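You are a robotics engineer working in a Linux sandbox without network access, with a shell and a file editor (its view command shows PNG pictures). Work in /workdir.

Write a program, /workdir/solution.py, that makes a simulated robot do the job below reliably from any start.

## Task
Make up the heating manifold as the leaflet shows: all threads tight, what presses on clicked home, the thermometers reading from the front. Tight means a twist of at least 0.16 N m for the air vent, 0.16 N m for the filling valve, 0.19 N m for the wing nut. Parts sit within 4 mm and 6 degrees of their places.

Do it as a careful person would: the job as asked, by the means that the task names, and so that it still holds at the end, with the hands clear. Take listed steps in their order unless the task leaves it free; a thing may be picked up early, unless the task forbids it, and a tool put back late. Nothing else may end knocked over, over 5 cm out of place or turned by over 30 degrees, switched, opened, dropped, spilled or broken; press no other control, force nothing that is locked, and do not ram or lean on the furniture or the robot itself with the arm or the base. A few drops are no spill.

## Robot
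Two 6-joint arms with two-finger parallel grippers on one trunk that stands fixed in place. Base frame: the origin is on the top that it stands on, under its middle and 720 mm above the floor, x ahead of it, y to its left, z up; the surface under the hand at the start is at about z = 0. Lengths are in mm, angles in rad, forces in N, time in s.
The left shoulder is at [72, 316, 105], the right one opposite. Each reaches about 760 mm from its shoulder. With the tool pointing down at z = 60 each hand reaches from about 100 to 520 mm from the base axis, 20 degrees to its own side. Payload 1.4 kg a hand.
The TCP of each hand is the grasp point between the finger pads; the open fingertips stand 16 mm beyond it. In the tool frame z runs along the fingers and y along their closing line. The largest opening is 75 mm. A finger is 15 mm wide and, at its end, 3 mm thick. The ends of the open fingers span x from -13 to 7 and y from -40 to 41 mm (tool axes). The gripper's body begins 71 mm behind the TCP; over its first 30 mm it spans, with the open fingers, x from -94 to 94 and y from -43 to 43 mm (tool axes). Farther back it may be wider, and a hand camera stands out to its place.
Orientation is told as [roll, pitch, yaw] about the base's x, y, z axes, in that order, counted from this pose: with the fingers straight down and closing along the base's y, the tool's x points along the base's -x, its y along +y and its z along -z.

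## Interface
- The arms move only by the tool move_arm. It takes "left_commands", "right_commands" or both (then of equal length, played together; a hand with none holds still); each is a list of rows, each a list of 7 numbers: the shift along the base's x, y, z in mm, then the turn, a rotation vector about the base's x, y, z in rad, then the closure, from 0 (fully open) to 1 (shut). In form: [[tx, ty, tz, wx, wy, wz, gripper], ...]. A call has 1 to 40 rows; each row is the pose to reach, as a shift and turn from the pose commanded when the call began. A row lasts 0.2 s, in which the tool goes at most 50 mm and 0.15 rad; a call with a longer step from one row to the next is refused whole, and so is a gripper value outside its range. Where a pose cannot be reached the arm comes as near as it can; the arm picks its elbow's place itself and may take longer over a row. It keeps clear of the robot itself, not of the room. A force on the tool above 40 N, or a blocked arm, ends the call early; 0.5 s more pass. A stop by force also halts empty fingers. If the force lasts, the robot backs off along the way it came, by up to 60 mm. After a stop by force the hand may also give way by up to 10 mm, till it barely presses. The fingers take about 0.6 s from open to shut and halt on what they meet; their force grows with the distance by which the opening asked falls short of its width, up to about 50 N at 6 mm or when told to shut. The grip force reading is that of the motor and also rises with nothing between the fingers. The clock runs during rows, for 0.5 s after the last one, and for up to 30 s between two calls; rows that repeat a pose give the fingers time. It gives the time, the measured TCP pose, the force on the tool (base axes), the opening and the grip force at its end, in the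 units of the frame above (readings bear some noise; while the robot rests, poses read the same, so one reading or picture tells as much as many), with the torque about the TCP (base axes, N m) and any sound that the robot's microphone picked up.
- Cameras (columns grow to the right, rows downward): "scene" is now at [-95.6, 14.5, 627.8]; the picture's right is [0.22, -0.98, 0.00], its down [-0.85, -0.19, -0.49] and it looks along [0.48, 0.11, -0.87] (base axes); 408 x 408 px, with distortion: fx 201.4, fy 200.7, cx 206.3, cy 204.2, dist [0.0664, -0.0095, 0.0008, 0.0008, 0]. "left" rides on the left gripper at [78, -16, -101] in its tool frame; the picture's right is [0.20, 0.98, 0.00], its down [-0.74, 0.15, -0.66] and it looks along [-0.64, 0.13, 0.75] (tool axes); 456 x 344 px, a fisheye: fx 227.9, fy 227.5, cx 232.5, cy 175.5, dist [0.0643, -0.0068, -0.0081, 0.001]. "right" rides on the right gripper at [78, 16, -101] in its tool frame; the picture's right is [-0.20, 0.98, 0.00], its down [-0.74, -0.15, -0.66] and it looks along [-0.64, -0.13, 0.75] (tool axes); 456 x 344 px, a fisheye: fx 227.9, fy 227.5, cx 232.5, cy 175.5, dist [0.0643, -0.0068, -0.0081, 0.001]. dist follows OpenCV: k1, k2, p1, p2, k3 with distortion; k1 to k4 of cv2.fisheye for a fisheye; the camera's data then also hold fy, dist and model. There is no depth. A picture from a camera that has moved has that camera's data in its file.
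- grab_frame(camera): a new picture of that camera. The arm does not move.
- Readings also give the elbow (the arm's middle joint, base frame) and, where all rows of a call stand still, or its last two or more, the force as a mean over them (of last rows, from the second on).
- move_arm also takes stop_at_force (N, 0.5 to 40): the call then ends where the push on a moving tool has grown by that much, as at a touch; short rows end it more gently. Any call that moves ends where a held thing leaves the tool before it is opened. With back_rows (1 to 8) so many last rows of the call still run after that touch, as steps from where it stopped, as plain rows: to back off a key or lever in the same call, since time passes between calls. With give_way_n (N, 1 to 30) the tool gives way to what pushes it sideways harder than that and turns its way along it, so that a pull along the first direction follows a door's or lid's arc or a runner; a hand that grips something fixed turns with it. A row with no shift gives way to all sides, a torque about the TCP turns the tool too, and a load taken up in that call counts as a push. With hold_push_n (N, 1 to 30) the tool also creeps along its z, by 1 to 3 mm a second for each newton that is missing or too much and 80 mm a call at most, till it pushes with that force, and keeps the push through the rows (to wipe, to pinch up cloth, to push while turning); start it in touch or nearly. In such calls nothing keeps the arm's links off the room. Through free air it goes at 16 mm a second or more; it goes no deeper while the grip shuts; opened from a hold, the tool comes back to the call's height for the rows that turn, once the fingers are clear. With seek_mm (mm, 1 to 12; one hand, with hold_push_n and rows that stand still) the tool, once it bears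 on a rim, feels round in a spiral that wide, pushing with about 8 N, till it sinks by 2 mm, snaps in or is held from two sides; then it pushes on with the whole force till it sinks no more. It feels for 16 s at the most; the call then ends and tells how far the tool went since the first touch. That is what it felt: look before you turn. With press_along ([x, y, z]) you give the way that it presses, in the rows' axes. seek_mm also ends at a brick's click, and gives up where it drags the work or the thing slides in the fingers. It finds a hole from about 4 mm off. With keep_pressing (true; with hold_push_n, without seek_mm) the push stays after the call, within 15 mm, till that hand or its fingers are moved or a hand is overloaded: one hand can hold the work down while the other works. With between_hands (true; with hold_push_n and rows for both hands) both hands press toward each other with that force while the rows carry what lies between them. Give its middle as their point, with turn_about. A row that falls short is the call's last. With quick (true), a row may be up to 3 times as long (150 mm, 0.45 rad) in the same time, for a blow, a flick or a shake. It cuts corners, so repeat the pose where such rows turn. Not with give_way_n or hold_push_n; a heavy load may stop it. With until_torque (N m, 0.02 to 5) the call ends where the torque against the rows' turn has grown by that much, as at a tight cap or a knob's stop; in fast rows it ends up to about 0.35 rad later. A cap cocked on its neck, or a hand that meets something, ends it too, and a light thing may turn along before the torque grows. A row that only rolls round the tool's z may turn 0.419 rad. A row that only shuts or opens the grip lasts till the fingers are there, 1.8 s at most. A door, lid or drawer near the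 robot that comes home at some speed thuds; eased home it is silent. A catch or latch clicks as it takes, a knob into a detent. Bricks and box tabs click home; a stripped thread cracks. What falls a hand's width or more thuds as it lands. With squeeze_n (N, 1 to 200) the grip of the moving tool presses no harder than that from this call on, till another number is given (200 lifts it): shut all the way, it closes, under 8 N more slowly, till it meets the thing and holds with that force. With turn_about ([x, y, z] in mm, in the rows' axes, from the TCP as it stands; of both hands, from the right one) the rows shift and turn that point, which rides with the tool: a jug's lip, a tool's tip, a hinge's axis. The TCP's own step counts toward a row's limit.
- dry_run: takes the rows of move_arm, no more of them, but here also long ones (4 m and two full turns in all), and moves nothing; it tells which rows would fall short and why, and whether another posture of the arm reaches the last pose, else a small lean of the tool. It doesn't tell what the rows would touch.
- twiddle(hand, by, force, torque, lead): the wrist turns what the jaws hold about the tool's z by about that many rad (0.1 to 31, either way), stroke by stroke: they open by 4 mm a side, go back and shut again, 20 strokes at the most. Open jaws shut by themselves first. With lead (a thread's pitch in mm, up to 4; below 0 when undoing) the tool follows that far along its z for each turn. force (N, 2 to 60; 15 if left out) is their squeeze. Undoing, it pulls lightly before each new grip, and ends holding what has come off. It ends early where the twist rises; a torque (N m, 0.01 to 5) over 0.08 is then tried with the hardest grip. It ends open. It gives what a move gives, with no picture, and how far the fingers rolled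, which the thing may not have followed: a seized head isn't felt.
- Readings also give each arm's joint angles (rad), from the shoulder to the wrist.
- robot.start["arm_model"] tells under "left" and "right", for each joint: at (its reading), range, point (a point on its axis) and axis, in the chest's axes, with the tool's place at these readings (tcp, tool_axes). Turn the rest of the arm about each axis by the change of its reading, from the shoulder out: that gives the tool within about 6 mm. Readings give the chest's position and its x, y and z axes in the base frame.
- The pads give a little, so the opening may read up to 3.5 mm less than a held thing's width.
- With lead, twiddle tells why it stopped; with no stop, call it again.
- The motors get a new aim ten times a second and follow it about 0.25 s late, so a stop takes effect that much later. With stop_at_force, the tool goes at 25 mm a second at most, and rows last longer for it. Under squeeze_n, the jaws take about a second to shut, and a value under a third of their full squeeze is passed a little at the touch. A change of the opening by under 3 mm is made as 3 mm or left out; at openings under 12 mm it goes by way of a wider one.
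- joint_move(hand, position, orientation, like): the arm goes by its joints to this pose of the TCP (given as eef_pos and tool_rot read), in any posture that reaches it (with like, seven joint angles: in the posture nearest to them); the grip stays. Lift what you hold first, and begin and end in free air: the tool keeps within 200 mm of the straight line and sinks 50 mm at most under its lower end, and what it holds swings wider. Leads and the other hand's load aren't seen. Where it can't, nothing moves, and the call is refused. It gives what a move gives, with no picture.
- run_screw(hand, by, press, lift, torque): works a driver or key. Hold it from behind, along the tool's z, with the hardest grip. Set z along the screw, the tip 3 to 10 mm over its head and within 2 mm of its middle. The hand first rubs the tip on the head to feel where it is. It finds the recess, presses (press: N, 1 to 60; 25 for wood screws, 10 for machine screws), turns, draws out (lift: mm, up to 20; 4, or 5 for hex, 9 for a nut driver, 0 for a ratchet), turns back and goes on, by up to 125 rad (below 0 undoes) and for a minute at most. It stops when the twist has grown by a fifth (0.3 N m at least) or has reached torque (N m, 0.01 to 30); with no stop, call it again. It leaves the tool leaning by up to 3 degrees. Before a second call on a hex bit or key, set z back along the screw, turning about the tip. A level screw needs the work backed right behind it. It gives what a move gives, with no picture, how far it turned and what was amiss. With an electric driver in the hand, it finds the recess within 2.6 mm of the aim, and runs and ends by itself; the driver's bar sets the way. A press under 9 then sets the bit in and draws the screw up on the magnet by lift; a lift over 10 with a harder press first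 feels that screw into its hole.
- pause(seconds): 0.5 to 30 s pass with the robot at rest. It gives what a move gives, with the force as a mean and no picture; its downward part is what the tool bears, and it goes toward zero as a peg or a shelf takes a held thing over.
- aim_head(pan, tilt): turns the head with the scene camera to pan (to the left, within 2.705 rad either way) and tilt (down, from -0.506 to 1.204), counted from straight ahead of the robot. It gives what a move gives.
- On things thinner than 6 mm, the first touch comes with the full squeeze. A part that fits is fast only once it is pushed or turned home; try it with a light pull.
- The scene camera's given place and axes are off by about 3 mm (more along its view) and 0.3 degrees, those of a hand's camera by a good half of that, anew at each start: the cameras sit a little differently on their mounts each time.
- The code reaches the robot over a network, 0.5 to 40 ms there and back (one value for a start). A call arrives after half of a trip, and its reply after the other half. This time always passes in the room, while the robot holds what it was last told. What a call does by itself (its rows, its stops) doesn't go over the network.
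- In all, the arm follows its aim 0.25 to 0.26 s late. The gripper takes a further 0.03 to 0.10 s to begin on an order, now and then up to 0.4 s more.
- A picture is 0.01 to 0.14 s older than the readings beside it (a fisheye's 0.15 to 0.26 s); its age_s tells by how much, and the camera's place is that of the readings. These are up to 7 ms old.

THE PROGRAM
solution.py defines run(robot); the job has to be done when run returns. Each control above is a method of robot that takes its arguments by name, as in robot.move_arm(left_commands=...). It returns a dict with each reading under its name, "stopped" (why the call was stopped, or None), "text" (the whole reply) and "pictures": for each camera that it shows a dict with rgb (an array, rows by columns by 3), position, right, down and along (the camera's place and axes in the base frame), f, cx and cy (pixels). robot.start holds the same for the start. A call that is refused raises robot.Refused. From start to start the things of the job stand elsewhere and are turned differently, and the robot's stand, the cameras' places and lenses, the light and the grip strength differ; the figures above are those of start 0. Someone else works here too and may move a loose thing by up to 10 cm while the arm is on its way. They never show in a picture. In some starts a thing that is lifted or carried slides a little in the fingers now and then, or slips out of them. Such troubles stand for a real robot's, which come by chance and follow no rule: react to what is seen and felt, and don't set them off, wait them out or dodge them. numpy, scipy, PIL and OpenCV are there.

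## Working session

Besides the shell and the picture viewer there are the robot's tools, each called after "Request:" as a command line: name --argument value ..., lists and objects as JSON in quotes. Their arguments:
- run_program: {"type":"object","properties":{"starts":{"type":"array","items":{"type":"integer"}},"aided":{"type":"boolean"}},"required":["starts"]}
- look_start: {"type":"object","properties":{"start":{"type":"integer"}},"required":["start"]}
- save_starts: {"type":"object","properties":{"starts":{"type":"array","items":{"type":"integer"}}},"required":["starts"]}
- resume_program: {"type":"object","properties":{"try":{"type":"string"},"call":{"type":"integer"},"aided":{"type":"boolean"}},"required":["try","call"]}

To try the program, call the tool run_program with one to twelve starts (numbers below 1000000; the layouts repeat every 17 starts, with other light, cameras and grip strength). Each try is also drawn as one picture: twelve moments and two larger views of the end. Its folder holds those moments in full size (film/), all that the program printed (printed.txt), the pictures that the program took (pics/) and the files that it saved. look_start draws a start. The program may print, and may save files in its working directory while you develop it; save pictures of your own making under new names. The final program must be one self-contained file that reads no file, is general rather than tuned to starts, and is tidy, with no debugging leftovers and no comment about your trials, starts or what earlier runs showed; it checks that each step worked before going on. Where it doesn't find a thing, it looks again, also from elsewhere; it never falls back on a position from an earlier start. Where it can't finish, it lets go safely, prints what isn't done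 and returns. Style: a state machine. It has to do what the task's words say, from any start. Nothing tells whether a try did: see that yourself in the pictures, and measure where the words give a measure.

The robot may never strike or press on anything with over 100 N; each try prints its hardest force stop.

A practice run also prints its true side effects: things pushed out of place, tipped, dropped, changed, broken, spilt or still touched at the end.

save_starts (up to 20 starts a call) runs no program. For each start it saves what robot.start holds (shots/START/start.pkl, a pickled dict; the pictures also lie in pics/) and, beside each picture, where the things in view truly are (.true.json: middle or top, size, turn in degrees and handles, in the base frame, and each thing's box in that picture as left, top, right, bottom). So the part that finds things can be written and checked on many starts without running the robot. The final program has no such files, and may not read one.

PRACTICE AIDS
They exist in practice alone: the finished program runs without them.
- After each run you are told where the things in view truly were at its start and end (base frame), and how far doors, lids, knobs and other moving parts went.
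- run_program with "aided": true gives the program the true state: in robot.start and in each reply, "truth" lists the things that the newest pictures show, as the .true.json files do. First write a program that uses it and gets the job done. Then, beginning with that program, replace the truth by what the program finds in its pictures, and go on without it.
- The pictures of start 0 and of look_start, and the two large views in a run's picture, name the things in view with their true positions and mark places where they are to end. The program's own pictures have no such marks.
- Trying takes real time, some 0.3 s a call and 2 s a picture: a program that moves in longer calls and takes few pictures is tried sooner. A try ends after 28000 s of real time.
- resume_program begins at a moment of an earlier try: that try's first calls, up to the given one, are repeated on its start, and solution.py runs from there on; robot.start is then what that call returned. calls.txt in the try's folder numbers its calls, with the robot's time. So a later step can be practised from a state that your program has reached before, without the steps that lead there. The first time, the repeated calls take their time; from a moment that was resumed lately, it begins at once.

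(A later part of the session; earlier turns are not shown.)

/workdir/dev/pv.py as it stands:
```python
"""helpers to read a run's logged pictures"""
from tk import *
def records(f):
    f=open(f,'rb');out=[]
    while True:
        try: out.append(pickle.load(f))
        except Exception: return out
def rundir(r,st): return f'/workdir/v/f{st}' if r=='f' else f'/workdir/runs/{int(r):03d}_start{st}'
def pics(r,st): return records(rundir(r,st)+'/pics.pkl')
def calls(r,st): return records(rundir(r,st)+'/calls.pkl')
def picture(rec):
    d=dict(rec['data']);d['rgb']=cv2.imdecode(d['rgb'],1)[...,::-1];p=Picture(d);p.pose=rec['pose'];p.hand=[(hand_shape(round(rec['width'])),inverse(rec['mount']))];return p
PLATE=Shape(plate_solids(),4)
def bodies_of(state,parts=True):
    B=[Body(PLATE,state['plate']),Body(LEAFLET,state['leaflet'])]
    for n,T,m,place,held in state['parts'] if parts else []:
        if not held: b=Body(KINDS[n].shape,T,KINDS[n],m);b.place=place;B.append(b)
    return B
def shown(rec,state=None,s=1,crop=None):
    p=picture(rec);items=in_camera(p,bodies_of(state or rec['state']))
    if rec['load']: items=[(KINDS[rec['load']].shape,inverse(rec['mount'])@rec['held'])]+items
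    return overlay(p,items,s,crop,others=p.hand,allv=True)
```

```bash
cd /workdir; cat src/l_job.py; cat dev/logger.py dev/x_skip.py dev/t52.py
```

```text
# --------------------------------------------------------------------------------------------- the job

MOST_TRIES, MOST_SETBACKS = 14, 90


class Job(Joining):
    """The state machine. Each state is a method that gives the next one; any Trouble leads to recover.

    survey -> clear -> choose -> pick -> offer -> fasten -> check -> choose ... -> finish
    A part that is in the way, or can't be fitted as it lies, goes by set_down; one that is not found is sought in search.
    """

    def __init__(self, robot):
        super().__init__(robot)
        self.places = leaflet_places()
        self.place = self.move = self.trouble = None
        self.setbacks, self.in_a_row, self.shifts, self.searched = 0, 0, 0, False

    def run(self, state=None):
        state = state or self.survey
        while state is not None:
            try:
                log('STATE', state.__name__)
                state = state()
            except (Trouble, self.robot.Refused) as trouble:
                say('trouble:', trouble)
                log('TROUBLE', trouble)
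                self.trouble, self.setbacks, self.in_a_row = trouble, self.setbacks + 1, self.in_a_row + 1
                state = self.recover if self.setbacks < MOST_SETBACKS and self.in_a_row < 8 else self.finish

    def survey(self):
        self.take_stock()
        return self.clear

    def clear(self):
        """Moves parts away from where the bars will overhang the plate."""
        room = self.room
        for part in room.loose() * (not room.mounted()):
            margin = 8 if 'bar' in part.kind.name or part.kind is self.places[0].kind else 32
            if part.merit > 0.2 and self.shifts < 10 and room.from_bars(apply(part.pose, part.kind.hull)).min() < margin:
                self.place = next(place for place in self.places if place.kind is part.kind)
                self.move, self.shifts = self.planner.plan(part, self.place.pose(room.plate), 1), self.shifts + 1
                log('CLEAR', part.kind.name, part.middle, self.move and self.move.cost)
                if self.move is not None:
                    return self.pick
        return self.choose

    def choose(self):
        """Takes up the leaflet's next step and plans the next move for it."""
        room = self.room
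        place = next((place for place in self.places if not place.done and place.tries < MOST_TRIES), None)
        if place is None or place.base is not None and not place.base.done:
            return self.finish
        if place is not self.place:
            self.planner.barred, self.searched = [], False
        self.place, self.in_a_row = place, 0
        place.tries += 1
        parts = [place.part] if place.part else sorted(room.loose(place.kind), key=lambda part: -part.merit)
        parts = [part for part in parts if part.merit > 0.2] or parts[:self.searched]
        self.move = None
        for part in sorted(parts, key=lambda part: length(part.middle - room.plate.pose[:3, 3]) - 400 * min(part.merit, 0.5)):
            move = self.planner.plan(part, place.pose(room.plate))
            if move is not None and (self.move is None or move.cost < self.move.cost):
                self.move = move
            if self.move is not None and self.move.cost < REGRASP_COST + 2:
                break
        if self.move is not None:
            m = self.move
            log('PLAN', place.label, m.part.middle, 'merit', m.part.merit, m.arm.hand, 'cost', m.cost, 'final', m.stops is None, 'tilt', angle_between((m.part.pose @ m.part.kind.grasps[m.number])[:3, 2], -EZ))
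            return self.pick
        log('NO PLAN', place.label, [part.middle for part in parts])
        self.planner.barred = []
        for part in parts:
            if part.place is None:
                self.forget(part, part.middle)
        return self.search

    def search(self):
        self.look_for(self.place.kind, self.trail)
        self.searched = True
        self.place.tries += 2 * (not self.room.loose(self.place.kind))
        return self.choose

    def pick(self):
        arm, part = self.move.arm, self.move.part
        self.take_hold(self.move)
        self.in_a_row = 0
        if part.place is not None:
            arm.heard = ''
            self.sight_seat(arm, self.place)
            return self.fasten
        arm.rise(HOVER)
        self.measure_hold(arm, arm.look())
        return self.offer if self.move.stops is None else self.set_down

    def set_down(self):
        self.lay_down(self.move.arm, self.move.stops)
        return self.clear

    def offer(self):
        self.put_on(self.move.arm, self.place)
        self.place.part, self.move.part.place = self.move.part, self.place
        return self.fasten

    def fasten(self):
        arm, place = self.move.arm, self.place
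        if place.kind.joint == 'lay':
            place.fast = True
        else:
            place.fast = self.press_home(arm, place) if place.kind.joint == 'press' else self.screw_home(arm, place)
        self.let_go(arm, self.left_at(arm))
        return self.check

    def left_at(self, arm):
        """Where the load stands on its place."""
        place = self.place
        turn = heading((inverse(place.seen) @ arm.tool() @ arm.held)[:3, 0]) * (place.kind.joint == 'screw')
        return shift(z=max(0, self.above(arm, place)) * (not place.fast)) @ place.pose(self.room.plate) @ place.turn @ spin(EZ, turn)

    def check(self):
        """Looks at the part that has just been left on the manifold, and decides whether the step is done."""
        place, part = self.place, self.place.part
        seat = place.pose(self.room.plate) @ place.turn
        T = self.measure_seated(part, self.move.arm.look())
        if T is not None and place.kind.joint == 'lay':
            place.fast = length(T[:3, 3]) < 4.5 and angle_between(T[:3, 2], EZ) < 0.1
        if place.fast:
            place.done = True
            if T is not None and not place.kind.round:
                part.pose = seat @ shift(*T[:2, 3] * ('bar' in place.label)) @ spin(EZ, heading(T[:3, 0]))
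            say('done:', place.label)
            log('DONE', place.label)
        elif T is None:
            self.forget(part, part.middle)
        else:
            part.pose = seat @ T
            if place.kind.joint == 'lay' or T[2, 3] > place.kind.entry - 2:
                part.place = place.part = None
            place.tries += 2
        return self.choose

    def recover(self):
        """Frees the arms after a setback, and goes on from what the hand then holds."""
        for arm in self.arms:
            part, place = arm.load, self.place
            if part is not None and part.place is not None:
                if self.above(arm, place) < place.kind.entry - 1 or arm.width < 3:
                    place.fast = arm.snapped()
                    part.pose, arm.load = self.left_at(arm), None
                else:
                    part.place = place.part = None
            if arm.load is None and place is not None and place.part is not None and arm is self.move.arm and not place.done:
                arm.back_off(HOVER, max(arm.opening, place.kind.widths[0] + 16))
                return self.check
            if arm.adrift:
                arm.back_off(30, 0 if arm.load else max(arm.opening, arm.width + 16))
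            if arm.load is not None and arm.width < 3:
                self.forget(part, arm.tool()[:3, 3])
                arm.load = None
        if not self.calibrated:
            return self.survey
        if isinstance(self.trouble, Unseen):
            self.planner.barred.append((self.move.arm, self.move.arm.q))
            self.find_manifold()
        if self.move is None or self.move.arm.load is None:
            return self.clear
        if self.move.stops is None and self.in_a_row < 2 and not isinstance(self.trouble, NoWay):
            return self.offer
        self.move.stops = self.refuges(self.move.part)
        return self.set_down

    def refuges(self, part):
        """Poses on the bench in which the load would lie as it did when it was taken up."""
        T = part.settled(part.middle + EZ)
        stops = self.planner.stations(part, [shift(*-T[:2, 3]) @ T])[0][0]
        if self.in_a_row > 3:
            self.planner.barred = []
        return np.r_[stops, T[None]] if self.room.from_bars(T[:3, 3]) > 40 else stops

    def finish(self):
        """Takes the hands clear, with nothing in them, and says what is not done."""
        for arm in self.arms:
            try:
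                if arm.load is not None and arm.load.place is None:
                    self.lay_down(arm, self.refuges(arm.load))
                elif arm.load is not None or arm.adrift:
                    arm.load = None
                    arm.back_off(HOVER, arm.width + 16)
                self.park(arm)
            except (Trouble, self.robot.Refused) as trouble:
                say('trouble:', trouble)
        undone = [place.label for place in self.places if not place.done]
        say('not done: ' + ', '.join(undone) if undone else 'the manifold is made up')


def run(robot):
    Job(robot).run()


# ---- development logging
import pickle, time, io, base64, zlib, traceback
np.set_printoptions(precision=3, suppress=True, linewidth=200)
_LOG = open('log.txt', 'w'); _PICS = []; _T0 = time.time(); _ROB = {}
def _fmt(x):
    if isinstance(x, (list, tuple)) and len(x) and all(isinstance(v, (int, float)) for v in x): x = np.array(x, float)
    if isinstance(x, np.ndarray) and x.ndim == 1:
        if len(x) == 6 and np.abs(x[:3]).max() > 0.2: return '[%.1f %.1f %.1f|%.3f %.3f %.3f]' % tuple(x)
        return '[' + ' '.join('%.3g' % round(v, 3) for v in x) + ']'
    return '%.3g' % round(x, 3) if isinstance(x, float) else str(x)
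def log(*a):
    _LOG.write('%4.0f %3d ' % (_ROB.get('t', 0), _ROB.get('n', 0)) + ' '.join(map(_fmt, a)) + '\n'); _LOG.flush()
class Spy:
    def __init__(s, r): s._r = r; s.start = r.start; s.Refused = r.Refused; s.f = open('calls.pkl', 'wb')
    def __getattr__(s, k):
        def call(**kw):
            o = getattr(s._r, k)(**kw); _ROB['n'] = _ROB.get('n', 0) + 1; _ROB['t'] = o.get('t', _ROB.get('t', 0))
            if k == 'grab_frame': _ROB['pic'] = o['pictures'][kw['camera']]
            else:
                pickle.dump((_ROB['n'], k, kw, {a: b for a, b in o.items() if a != 'pictures'}), s.f); s.f.flush()
                odd = [l for l in o['text'].split('\n') if l and not l.startswith(('t:', 'left_', 'right_', 'chest', 'head pan', 'left joints allow', 'right joints allow', 'every row', 'stops so far'))]
                if odd: log('    !', k, ' / '.join(odd)[:400])
            return o
        return call
_look = Arm.look; _PF = open('pics.pkl', 'wb')
def look(self):
    p = _look(self); d = dict(_ROB['pic']); d['rgb'] = cv2.imencode('.jpg', d['rgb'][..., ::-1], [cv2.IMWRITE_JPEG_QUALITY, 97, cv2.IMWRITE_JPEG_SAMPLING_FACTOR, cv2.IMWRITE_JPEG_SAMPLING_FACTOR_444])[1]
    pickle.dump(dict(n=_ROB['n'], data=d, pose=p.pose, mount=self.mount, width=self.width, hand=self.hand, q=self.slackened(), held=self.held, load=self.load and self.load.kind.name, state=_ROB['dump']() if 'dump' in _ROB else None), _PF); _PF.flush()
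    return p
Arm.look = look
def dump(b):
    r = b.room
    return dict(plate=r.plate and r.plate.pose, leaflet=r.leaflet and r.leaflet.pose, parts=[(p.kind.name, p.pose, p.merit, p.place and p.place.label, any(p is a.load for a in b.arms)) for p in r.parts],
                arms=[(a.error, a.mount, a.sense, a.q) for a in b.arms], place=b.place and b.place.label)
def checkpoint(b):
    class P(pickle.Pickler):
        def persistent_id(s, o):
            if isinstance(o, type) and globals().get(o.__name__) is o: return ('g', o.__name__)
            if isinstance(o, Kind): return ('k', o.name)
            if isinstance(o, Spy): return ('r', 0)
            if isinstance(o, Planner): return ('p', 0)
            if isinstance(o, Shape):
                if o is LEAFLET: return ('g', 'LEAFLET')
                for k in KINDS.values():
                    if k.shape is o: return ('s', k.name)
            if isinstance(o, np.ndarray) and o.ndim == 3 and o.size > 1e5: return ('z', o.shape)
    f = io.BytesIO(); P(f).dump((b, _ROB['n'])); open('ck_%04d.bin' % _ROB['n'], 'wb').write(zlib.compress(f.getvalue())); log('checkpoint', _ROB['n'])
def restore(robot, blob):
    class U(pickle.Unpickler):
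        def persistent_load(s, i):
            t, v = i
            return globals()[v] if t == 'g' else KINDS[v] if t == 'k' else KINDS[v].shape if t == 's' else robot if t == 'r' else np.broadcast_to(np.float32(0), v) if t == 'z' else None
    b, _ROB['n'] = U(io.BytesIO(zlib.decompress(base64.b64decode(blob)))).load(); b.planner = Planner(b.room); _ROB['dump'] = lambda: dump(b)
    return b
CK = None
def SKIP(b): return ()
_choose, _survey = Job.choose, Job.survey
def survey(b):
    s = _survey(b); pickle.dump(dump(b), open('state.pkl', 'wb'))
    log('SURVEYED', ' '.join('%s(%d,%d)%.2f' % (p.kind.name.split()[-1][:5], *p.middle[:2], p.merit) for p in b.room.parts))
    skip = SKIP(b); log('SKIP', skip); b.ck = -1
    for p in b.places:
        if any(w in p.label for w in skip): p.tries = 1000
    return s
def choose(b):
    n = sum(p.done for p in b.places)
    if n != getattr(b, 'ck', -1): b.ck = n; b.built = None, None; checkpoint(b)
    return _choose(b)
Job.choose, Job.survey = choose, survey
def run(robot):
    b = restore(Spy(robot), CK) if CK else Job(Spy(robot)); _ROB['dump'] = lambda: dump(b); state = b.choose if CK else None
    for _ in range(6):
        try: b.run(state); break
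        except Exception:
            log('EXCEPTION', traceback.format_exc()); b.trouble = None; b.in_a_row += 2; state = b.recover
            if b.place: b.place.tries += 7
    log('END', [p.label for p in b.places if not p.done and p.tries < 1000], 'setbacks', b.setbacks)

_M = {(0.222, 1.058): ('flow', 'actuator', 'thermo', 'valve', 'vent'), (-0.099, 1.103): ('unit', 'clamp', 'nut', 'thermo', 'valve', 'vent'), (-0.119, 0.881): ('unit', 'clamp', 'nut', 'flow', 'actuator'), (-0.044, 0.953): ('flow', 'actuator', 'thermo', 'valve', 'vent'), (0.276, 0.948): ('unit', 'clamp', 'nut', 'thermo', 'valve', 'vent'), (-0.145, 0.892): ('unit', 'clamp', 'nut', 'flow', 'actuator')}
def SKIP(b): return next((v for k, v in _M.items() if length(np.array(k) - b.robot.start['head pan, tilt']) < 0.0025), ())
_choose2 = Job.choose
def choose(b): return b.finish if _ROB['t'] > 900 else _choose2(b)
Job.choose = choose
from pv import *
def J(o,hand): return np.delete(np.array(o[hand+'_joint angles']),2)
RUN=int(sys.argv[1]);C={st:calls(RUN,st) for st in map(int,sys.argv[2:])}
def resid(mode):
    out=[]
    for st,hand in itertools.product(C,SIDE):
        cmd=None;R=[];prev=None
        for n,k,kw,o in C[st]:
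            if k=='joint_move' and kw['hand']==hand:
                r,p,y=kw['orientation'];cmd=pose(kw['position'],rotation(y*EZ)@rotation(p*EY)@rotation(r*EX)@TOOL_DOWN);q=J(o,hand)
                if mode=='jm': cmd=reported_pose(o,hand)
            elif k=='move_arm' and hand+'_commands' in kw and cmd is not None:
                if o['stopped'] or 'short' in o['text']: cmd=None;continue
                rows=np.array(kw[hand+'_commands']);A=backward(hand,np.array([cmd]+[nudged(cmd,r[:6]) for r in rows]));dA=np.diff(A,axis=0)
                cmd=nudged(cmd,rows[-1][:6]);d=J(o,hand)-q;q=J(o,hand)
                way=np.array([np.sign(next((v for v in dA[::-1,j] if abs(v)>1e-3),0)) for j in range(6)])
                ok=(np.abs(d)>.006)&(np.abs(d)<.15)&(way==np.sign(d))&(abs(o[hand+'_force'][2])<4)&(q[2]>.8)
                R.append((n,*np.where(ok,backward(hand,cmd)-q-way*(FRICTION+np.eye(6)[1]*.012),np.nan)*1000))
            elif k=='move_arm' and cmd is not None and mode=='idle' and hand+'_commands' not in kw and prev is not None:
                cmd=reported_pose(o,hand)
            if k in('move_arm','joint_move'): prev=o
        out.append((st,hand,np.array(R)))
    return out
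import warnings;warnings.simplefilter('ignore')
for mode in ('exact','idle','jm'):
    print(mode,np.nanmedian(np.abs(np.vstack([R[:,1:] for _,_,R in resid(mode)])),0).round(1))
for st,hand,R in resid('exact'):
    gaps=np.r_[0,np.nonzero(np.diff(R[:,0])>9)[0]+1,len(R)]
    print(st,hand,' '.join('%d-%d:%s'%(R[a,0],R[b-1,0],np.nan_to_num(np.nanmedian(R[a:b,1:],0),nan=99).round().astype(int).tolist()) for a,b in zip(gaps,gaps[1:]) if b-a>14).replace(', ',','))
for n,k,kw,o in C[3]:
    if k=='joint_move': print(n,o['t']-t,kw)
    t=o.get('t',t) if n>1 else 0
```

```bash
cd /workdir; cat src/h_plan.py; sed -n 1,95p src/i_bench.py
```

```text
# ------------------------------------------------------------------------------------------- planning

HOVER = 45.0
REGRASP_COST = 4.0


class Move:
    """One pick and place: the arm, the part, the number of the grasp and the opening before it.

    stops are the poses in which the part may be set down on the bench; they are None if it goes to its place.
    """

    def __init__(self, arm, part, number, opening, stops, cost):
        self.arm, self.part, self.number, self.opening, self.stops, self.cost = arm, part, number, opening, stops, cost


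def load_points(arm):
    return None if arm.load is None else apply(arm.held, arm.load.kind.hull)


def column(arm, T, heights):
    """The postures with the tool at these heights above T."""
    return arm.near_joints(np.array([shift(z=h) @ T for h in heights]))


def posture_cost(arm, T):
    """How awkward it is to work with the tool at T; infinite where the arm can't."""
    q = arm.joints(T)
    room = leeway(q)
    return np.where(room > 0.04, 1.5 * ramp(-room, -0.2, -0.04) ** 2 + ramp(-q[..., 2], -0.85, -0.4) ** 2
                    + 2 * (1 + T[..., 2, 2]), np.inf)


def bench_cost(kind, T, numbers=slice(None)):
    """For grasps of a part that rests at T: how near the hand comes to the bench, and how lopsided it holds."""
    tools, widths, loose = T @ kind.grasps[numbers], kind.widths[numbers], kind.loose[numbers]
    cost = np.full(len(tools), np.inf)
    suited = np.where(loose, abs(T[2, 2] - kind.rests[-1][2, 2]) < 0.5, np.abs(tools[:, 2, 1]) < (0.55 if kind.round else 0.2))
    index = np.nonzero(suited & (tools[:, 2, 2] < -0.4))[0]
    for width in np.unique(widths[index]):
        some = index[widths[index] == width]
        balls = hand_balls('right', round(min(width + 16, OPEN)))
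        height = apply(tools[some], balls[:, :3])[..., 2] - balls[:, 3]
        tips, body = height[:, balls[:, 2] > -12].min(1), height[:, balls[:, 2] <= -12].min(1)
        cost[some] = np.where((tips > 0.5) & (body > 2.5), 2 * ramp(-body, -14, -2.5) ** 2 + ramp(-tips, -3, 0), np.inf)
    return cost + 8 * tools[:, 2, 1] ** 2 + 4.0 * loose


def mount_cost(arm, kind, T):
    """Beyond posture_cost: pressing and turning go best with the wrist above the work, and turning with it wound back."""
    cost = posture_cost(arm, T)
    if kind.joint != 'lay':
        wrist = TOOL * T[..., :2, 2] + (kind.joint == 'press') * TOOL_OFFSET * T[..., :2, 0]
        cost = cost + (np.linalg.norm(wrist, axis=-1) / 55) ** 4
    if kind.joint == 'screw':
        cost = cost + 0.4 * (SIDE[arm.hand] * arm.joints(T)[..., 5] - LOWEST[5])
    return cost


class Planner:
    """Chooses grasps, places to set a part down on the way, and paths."""

    def __init__(self, room):
        self.room, self.barred = room, []
        self.random = np.random.default_rng(1)
        self.views = self.random.uniform([-1.5, -0.6, 0.6, 0.0, 0.8, -1.9], [1.7, 1.1, 2.3, 1.45, 2.34, 1.9], (24000, 6))

    def route(self, arm, goal, opening, beyond=()):
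        """A clear path to the posture goal, or None. The robot's guard has to let it pass, and the postures beyond it."""
        start, load = arm.q, load_points(arm)
        ends = self.room.clearance(arm, np.array([start, goal]), opening, load=load)
        if ends[1] < 0 or leeway(goal) < 0.02:
            return None
        swing = np.array([550, 550, 450, 300, 250, 130]) + (0 if load is None else np.abs(load).max())

        def clear(a, b, ample):
            q = np.linspace(a, b, int(np.abs(b - a) @ swing / 22) + 3)
            gaps, most, slope = (ends, 16.0, 0.04) if ample else (np.minimum(ends, 5), 8.0, 0.015)
            need = np.min([np.full(len(q), most)] + [gap - 2 + slope * np.abs(q - end) @ swing
                                                     for gap, end in zip(gaps, (start, goal))], 0)
            return all((self.room.clearance(arm, q[k::4], opening, load=load) > need[k::4]).all() for k in (2, 0, 1, 3))

        def lifted(q, height):
            return column(arm, arm.tool(q), [height])[0]

        def trials():
            yield []
            for height in (40, 80, 130, 190):
                up = [lifted(q, max(15.0, height + 70 - arm.tool(q)[2, 3])) for q in (start, goal)]
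                yield from ([up[1]], [up[0]], up)
            for _ in range(40):
                up = [lifted(q, self.random.uniform(20, 160)) for q in (start, goal)]
                via = (up[0] + up[1]) / 2 + self.random.normal(0, 1, 6) * (0.35, 0.2, 0.3, 0.3, 0.3, 0.5)
                yield [up[0], via, up[1]]

        refusals = 0
        for ample in (True, False):
            for vias in trials():
                path = [start, *(np.clip(q, LOWEST + 0.05, HIGHEST - 0.05) for q in vias), goal]
                if all(clear(a, b, ample) for a, b in zip(path, path[1:])):
                    if arm.would_pass(path[1:] + list(beyond)):
                        return path[1:]
                    refusals += 1
                    if refusals > 4:
                        return None
        return None

    def room_cost(self, arm, T, opening, part, width, present):
        """How tight it is for the hand to come down to T, close to this width on the part and go up again.

        It is infinite where the hand would touch anything; present says whether the part is in the open fingers' way.
        """
        q = arm.raised(arm.joints(T), (0, 15, 30, HOVER))
        if any(other is arm and np.abs(posture - q[0]).max() < 0.2 for other, posture in self.barred):
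            return np.inf
        gap = self.room.clearance(arm, q, opening, None if present else part, tips=6.0).min()
        if gap < 1 or leeway(q).min() < 0.02 or self.room.clearance(arm, q[:2], width, part, tips=6.0).min() < 0.5:
            return np.inf
        return 3 * ramp(-gap, -7, -1) ** 2

    def best_tool(self, arm, tools, cost, part, width, spares, present=False, most=10):
        """Of these tool poses, each with a cost so far, the one that is best with the room it finds.

        Gives its whole cost, its number and the best opening; that is width and one of the spares, the first if it can.
        """
        best = np.inf, None, None
        for k in np.argsort(cost)[:most]:
            for rank, opening in enumerate(np.minimum(width + np.array(spares), OPEN)):
                if cost[k] + 0.4 * rank < best[0]:
                    total = cost[k] + 0.4 * rank + self.room_cost(arm, tools[k], opening, part, width, present)
                    best = (total, k, opening) if total < best[0] else best
        return best

    def placing(self, arm, part, targets, grip, width, final, most=24):
        """Of the poses in which the part may be set down with this grasp, the number of the best and its cost."""
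        tools = targets @ grip
        cost = mount_cost(arm, part.kind, tools) if final else posture_cost(arm, tools) + 8 * tools[:, 2, 1] ** 2
        cost, k, _ = self.best_tool(arm, tools, cost, part, width, [12], most=most)
        return k, cost

    def stations(self, part, rests):
        """Free places on the bench for the part in each of these ways to rest, with a cost for each."""
        kind, room = part.kind, self.room
        spots = np.array([(x, y, 0.0) for x in range(130, 531, 25) for y in range(-550, 551, 25)])
        reach = np.min([np.linalg.norm(spots[:, :2] - arm_base(hand)[:2], axis=1) for hand in SIDE], 0)
        gap = np.minimum(room.gap(spots + 20 * EZ, part, 110.0, bench=False), room.from_bars(spots) - 25)
        gap -= kind.size[:2].min() / 2
        keep = (reach > 190) & (reach < 440) & (gap > 22) & room.on_bench(spots)
        spots = spots[keep][np.argsort(-gap[keep])]
        chosen = []
        for spot in spots:
            if all(length(spot - other) > 45 for other in chosen):
                chosen.append(spot)
        poses, costs = [], []
        for rest in rests:
            yaws = [0] if kind.alike and rest is kind.rests[0] else np.arange(12) * pi / 6
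            T = np.array([shift(*spot) @ spin(EZ, yaw) @ rest for spot in chosen for yaw in yaws]).reshape(-1, 4, 4)
            hull = apply(T, kind.hull[:24])
            gap = room.gap(hull.reshape(-1, 3), part, 50.0, bench=False).reshape(hull.shape[:2])
            for foot in [arm_base(hand) for hand in SIDE] + [0 * EX]:
                gap = np.minimum(gap, np.linalg.norm(hull[..., :2] - foot[:2], axis=2) - 90)
            gap = np.minimum(gap, room.from_bars(hull) - 30).min(1)
            T, gap = T[gap > 14], gap[gap > 14]
            poses.append(T)
            costs.append(1.5 * ramp(-gap, -50, -14) ** 2 + np.linalg.norm(T[:, :2, 3] - part.pose[:2, 3], axis=1) / 600
                         + 3.0 * (not kind.round and rest is not kind.rests[0]))
        return poses, np.concatenate(costs)

    def visit_costs(self, kind, poses, families=slice(None)):
        """For each arm, pose (all resting alike) and family of grasps: the cost of working there, were nothing in the way."""
        costs = np.full((len(self.room.arms), len(poses), kind.family.max() + 1), np.inf)
        base = bench_cost(kind, poses[0])
        usable = np.nonzero((base < np.inf) & np.isin(kind.family, np.arange(costs.shape[2])[families]))[0]
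        for a, arm in enumerate(self.room.arms):
            cost = posture_cost(arm, poses[:, None] @ kind.grasps[usable]) + base[usable]
            for k, family in enumerate(kind.family[usable]):
                costs[a, :, family] = np.minimum(costs[a, :, family], cost[:, k])
        return costs

    @staticmethod
    def cheapest_way(kind, poses, visits, tolls, mounts, least):
        """The cost and the steps (arm, place, family) from place 0 to the goal (place -1), with least to two stops.

        A part may be stood up leaning a little, that is with the tool placed as for a steeper family.
        """
        steeper = [np.arange(len(kind.steeper))]
        for _ in kind.leaning_costs[1:]:
            steeper.append(kind.steeper[steeper[-1]])
        steeper, lying = np.array(steeper), poses[:, 2, 2] < 0.7
        extra = np.where(np.outer(lying, kind.leaning_costs), np.inf, kind.leaning_costs)
        leaning = visits[..., steeper] + extra[..., None]
        drops, onward, values = leaning.min(2), [mounts], []
        for _ in range(2):
            values.append((visits + onward[-1][:, None]).min((0, 2)) + tolls)
            onward.append((drops + values[-1][:, None]).min(1))
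        totals = [(visits[:, 0] + cost).min() if stops >= least else np.inf for stops, cost in enumerate(onward)]
        steps, place = [], 0
        for stops in range(int(np.argmin(totals)), -1, -1):
            a, family = np.unravel_index(np.argmin(visits[:, place] + onward[stops]), mounts.shape)
            steps.append((a, place, family))
            place = int(np.argmin(drops[a, :, family] + values[stops - 1])) if stops else -1
            steps.append((a, place, steeper[np.argmin(leaning[a, place, :, family]) if stops else 0, family]))
        return min(totals), steps

    def plan(self, part, goal, least=0):
        """The next move on the part's cheapest way to its goal with at least so many stops, or None.

        The way is first sought as if nothing stood about; then the room at each of its steps is checked.
        """
        kind, arms = part.kind, self.room.arms
        goals, poses, tolls, loose = goal @ kind.turns, part.pose[None], np.array([np.inf]), kind.loose[kind.first]
        mounts = np.full((len(arms), len(loose)), np.inf)
        mounts[:, ~loose] = [mount_cost(arm, kind, goals[:, None] @ kind.grasps[kind.first[~loose]]).min(0) for arm in arms]
        visits, checked, widened = self.visit_costs(kind, poses), {}, False
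        for _ in range(500):
            total, steps = self.cheapest_way(kind, poses, visits, tolls, mounts, least)
            if total > REGRASP_COST + 2 and not widened:
                stations, costs = self.stations(part, kind.rests[:1] + kind.rests[1:][-1:])
                start = np.where(loose, visits[:, 0].min(0), 0)
                useful = start <= min(np.sort(start[loose])[:60].max(initial=0), 99)
                visits = np.concatenate([visits] + [self.visit_costs(kind, T, useful) for T in stations if len(T)], 1)
                poses, tolls, widened = np.concatenate([poses] + stations), np.r_[tolls, costs + REGRASP_COST], True
                continue
            if total == np.inf:
                break
            unchecked = [step for step in steps if step not in checked]
            if not unchecked:
                (a, _, _), (_, place, family) = steps[:2]
                number, opening = checked[steps[0]]
                tools = poses[place] @ kind.grasps[kind.family == family]
                return Move(arms[a], part, number, opening, None if place < 0 else tools @ inverse(kind.grasps[number]), total)
            a, place, family = step = unchecked[0]
            members, width = np.nonzero(kind.family == family)[0], kind.widths[kind.first[family]]
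            if place < 0:
                checked[step], mounts[a, family] = self.placing(arms[a], part, goals, kind.grasps[members[0]], width, True)
                continue
            tools = poses[place] @ kind.grasps[members]
            cost = posture_cost(arms[a], tools) + bench_cost(kind, poses[place], members)
            for hand, tool in part.failures * (place == 0):
                alike = np.linalg.norm(tools[:, :3, :3] - tool[:3, :3], axis=(1, 2)) < 0.5
                cost = cost + 3.0 * alike * (hand == arms[a].hand)
            visits[a, place, family], k, opening = self.best_tool(arms[a], tools, cost, part, width, [22, 14], place == 0)
            checked[step] = None if k is None else (members[k], opening)
        return None

    def viewpoints(self, arm, picture, points):
        """Postures in free air, and for each how well its camera would see each of the points (0 to 1)."""
        T = arm.tool(self.views)
        camera = T @ arm.mount
        keep = (T[:, 2, 3] > 135) & (T[:, 2, 2] < -0.55) & (camera[:, 2, 3] > 190) & (camera[:, 2, 3] < 330)
        q, camera = self.views[keep], camera[keep]
        sweep = Sweep(picture, [])
        sweep.open = cv2.erode(sweep.open.astype(np.uint8), np.ones((11, 11), np.uint8), borderValue=0) > 0
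        p = apply(inverse(camera), points).astype(np.float32)
        distance = np.linalg.norm(p, axis=2)
        steep = (camera[:, 2, 3, None] - points[:, 2]) / distance
        return q, sweep.shows(picture.pixels(p)) * ramp(-distance, -440, -310) * ramp(steep, 0.45, 0.65)


# ------------------------------------------------------------------------------------ looking about

BARS, CONVINCING = ('red bar', 'blue bar'), 0.45


def say(*words):
    print(*words, flush=True)


class Bench:
    """Getting to know the bench: where the plate, the leaflet and the parts are, and how the arms' readings err."""

    def __init__(self, robot):
        self.robot = robot
        self.arms = [Arm(robot, hand) for hand in SIDE]
        self.room = Room(self.arms)
        self.planner, self.calibration = Planner(self.room), Calibration(self.arms)
        self.plate = Shape(plate_solids(), 4)
        self.sample, self.calibrated, self.trail = {}, False, np.zeros(3)

    def travel(self, arm, goal, opening=None, beyond=()):
        """Takes the arm to a posture by a clear path."""
        for other in self.arms:
            if other is not arm and np.abs(other.q - PARKED).max() > 0.2:
                self.park(other)
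        self.come_free(arm)
        width = max(arm.opening if opening is None else opening, arm.width * bool(arm.load))
        path = self.planner.route(arm, goal, width, beyond)
        if path is None:
            raise NoWay(f'the {arm.hand} arm has no clear way')
        arm.follow(path, opening)

    def come_free(self, arm):
        """Lifts the hand out from between things."""
        arm.anchor()
        for _ in range(2):
            if self.room.clearance(arm, arm.q[None], arm.width, load=load_points(arm))[0] < 2 and arm.tool()[2, 3] < 200:
                arm.rise(22)

    def hover(self, arm, T, height, opening=None):
        """Takes the tool to this height over T; a place that can't be come at is barred from further plans."""
        q = arm.joints(T)
        try:
            self.travel(arm, arm.raised(q, [height])[0], opening, [q])
        except Trouble:
            self.planner.barred.append((arm, q))
            raise

    def park(self, arm):
        self.come_free(arm)
        path = self.planner.route(arm, PARKED, arm.width)
        arm.follow(path or self.way_up(arm) + [PARKED], rest=0)

    @staticmethod
    def way_up(arm):
        """A way straight up and back from wherever the arm is, to above everything."""
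        path = list(column(arm, arm.tool(), [40, 90]))
        return path + [np.r_[path[-1][0], PARKED[1:5], path[-1][5]]]

    def clear_the_view(self):
        for arm in self.arms:
            arm.anchor()
            arm.follow(self.way_up(arm) + [PARKED], OPEN, rest=0)

    def head_sweep(self, pan, bodies):
        self.robot.aim_head(pan=pan, tilt=1.0)
        self.robot.pause(seconds=0.5)
        return Sweep(Picture(self.robot.grab_frame(camera='scene')['pictures']['scene']), bodies)

    def find_fixture(self, sweep, shape, key, colour, spread, spans, support=0.7):
        camera, yaws = inverse(sweep.picture.pose), np.arange(-0.4, 0.41, 0.05)
        guesses = sweep.guesses(shape.skin(600), np.eye(4), key, colour, yaws, self.room.on_bench, 8, 4, 30)
        fits = [fit_edges(sweep.picture, shape, camera @ T, information(spread, camera[:3, :3]), spans=spans) for T in guesses]
        fit = max(fits, key=lambda fit: fit.support * fit.count, default=None)
        if fit is None or fit.support < support:
            return None
        T = sweep.picture.pose @ fit.pose
        return Body(shape, shift(*T[:2, 3]) @ spin(EZ, heading(T[:3, 0])))

    def find_fixtures(self):
        """Finds the plate, the leaflet and the bars with the head's camera."""
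        room = self.room
        for pan in (0.0, 0.5, -0.5, 0.25, -0.25):
            sweep = self.head_sweep(pan, room.bodies())
            room.plate = room.plate or self.find_fixture(sweep, self.plate, (-BAR_X, 60, PLATE_TOP), BLUE,
                                                         [15, 15, 2, 0.005, 0.005, 0.1], (5, 3, 2, 1.5))
            room.leaflet = room.leaflet or self.find_fixture(sweep, LEAFLET, (10, 0, 17), WHITE,
                                                             [25, 25, 2, 0.005, 0.02, 0.1], (10, 7, 5, 3, 2))
            if room.plate and room.leaflet:
                sweep.hide(in_camera(sweep.picture, room.bodies()))
                for kind in self.missing(BARS, 0.2):
                    room.add(sweep.parts(kind, room.on_bench, room.bodies(), 2)[:1])
                if not self.missing(BARS, 0.2):
```

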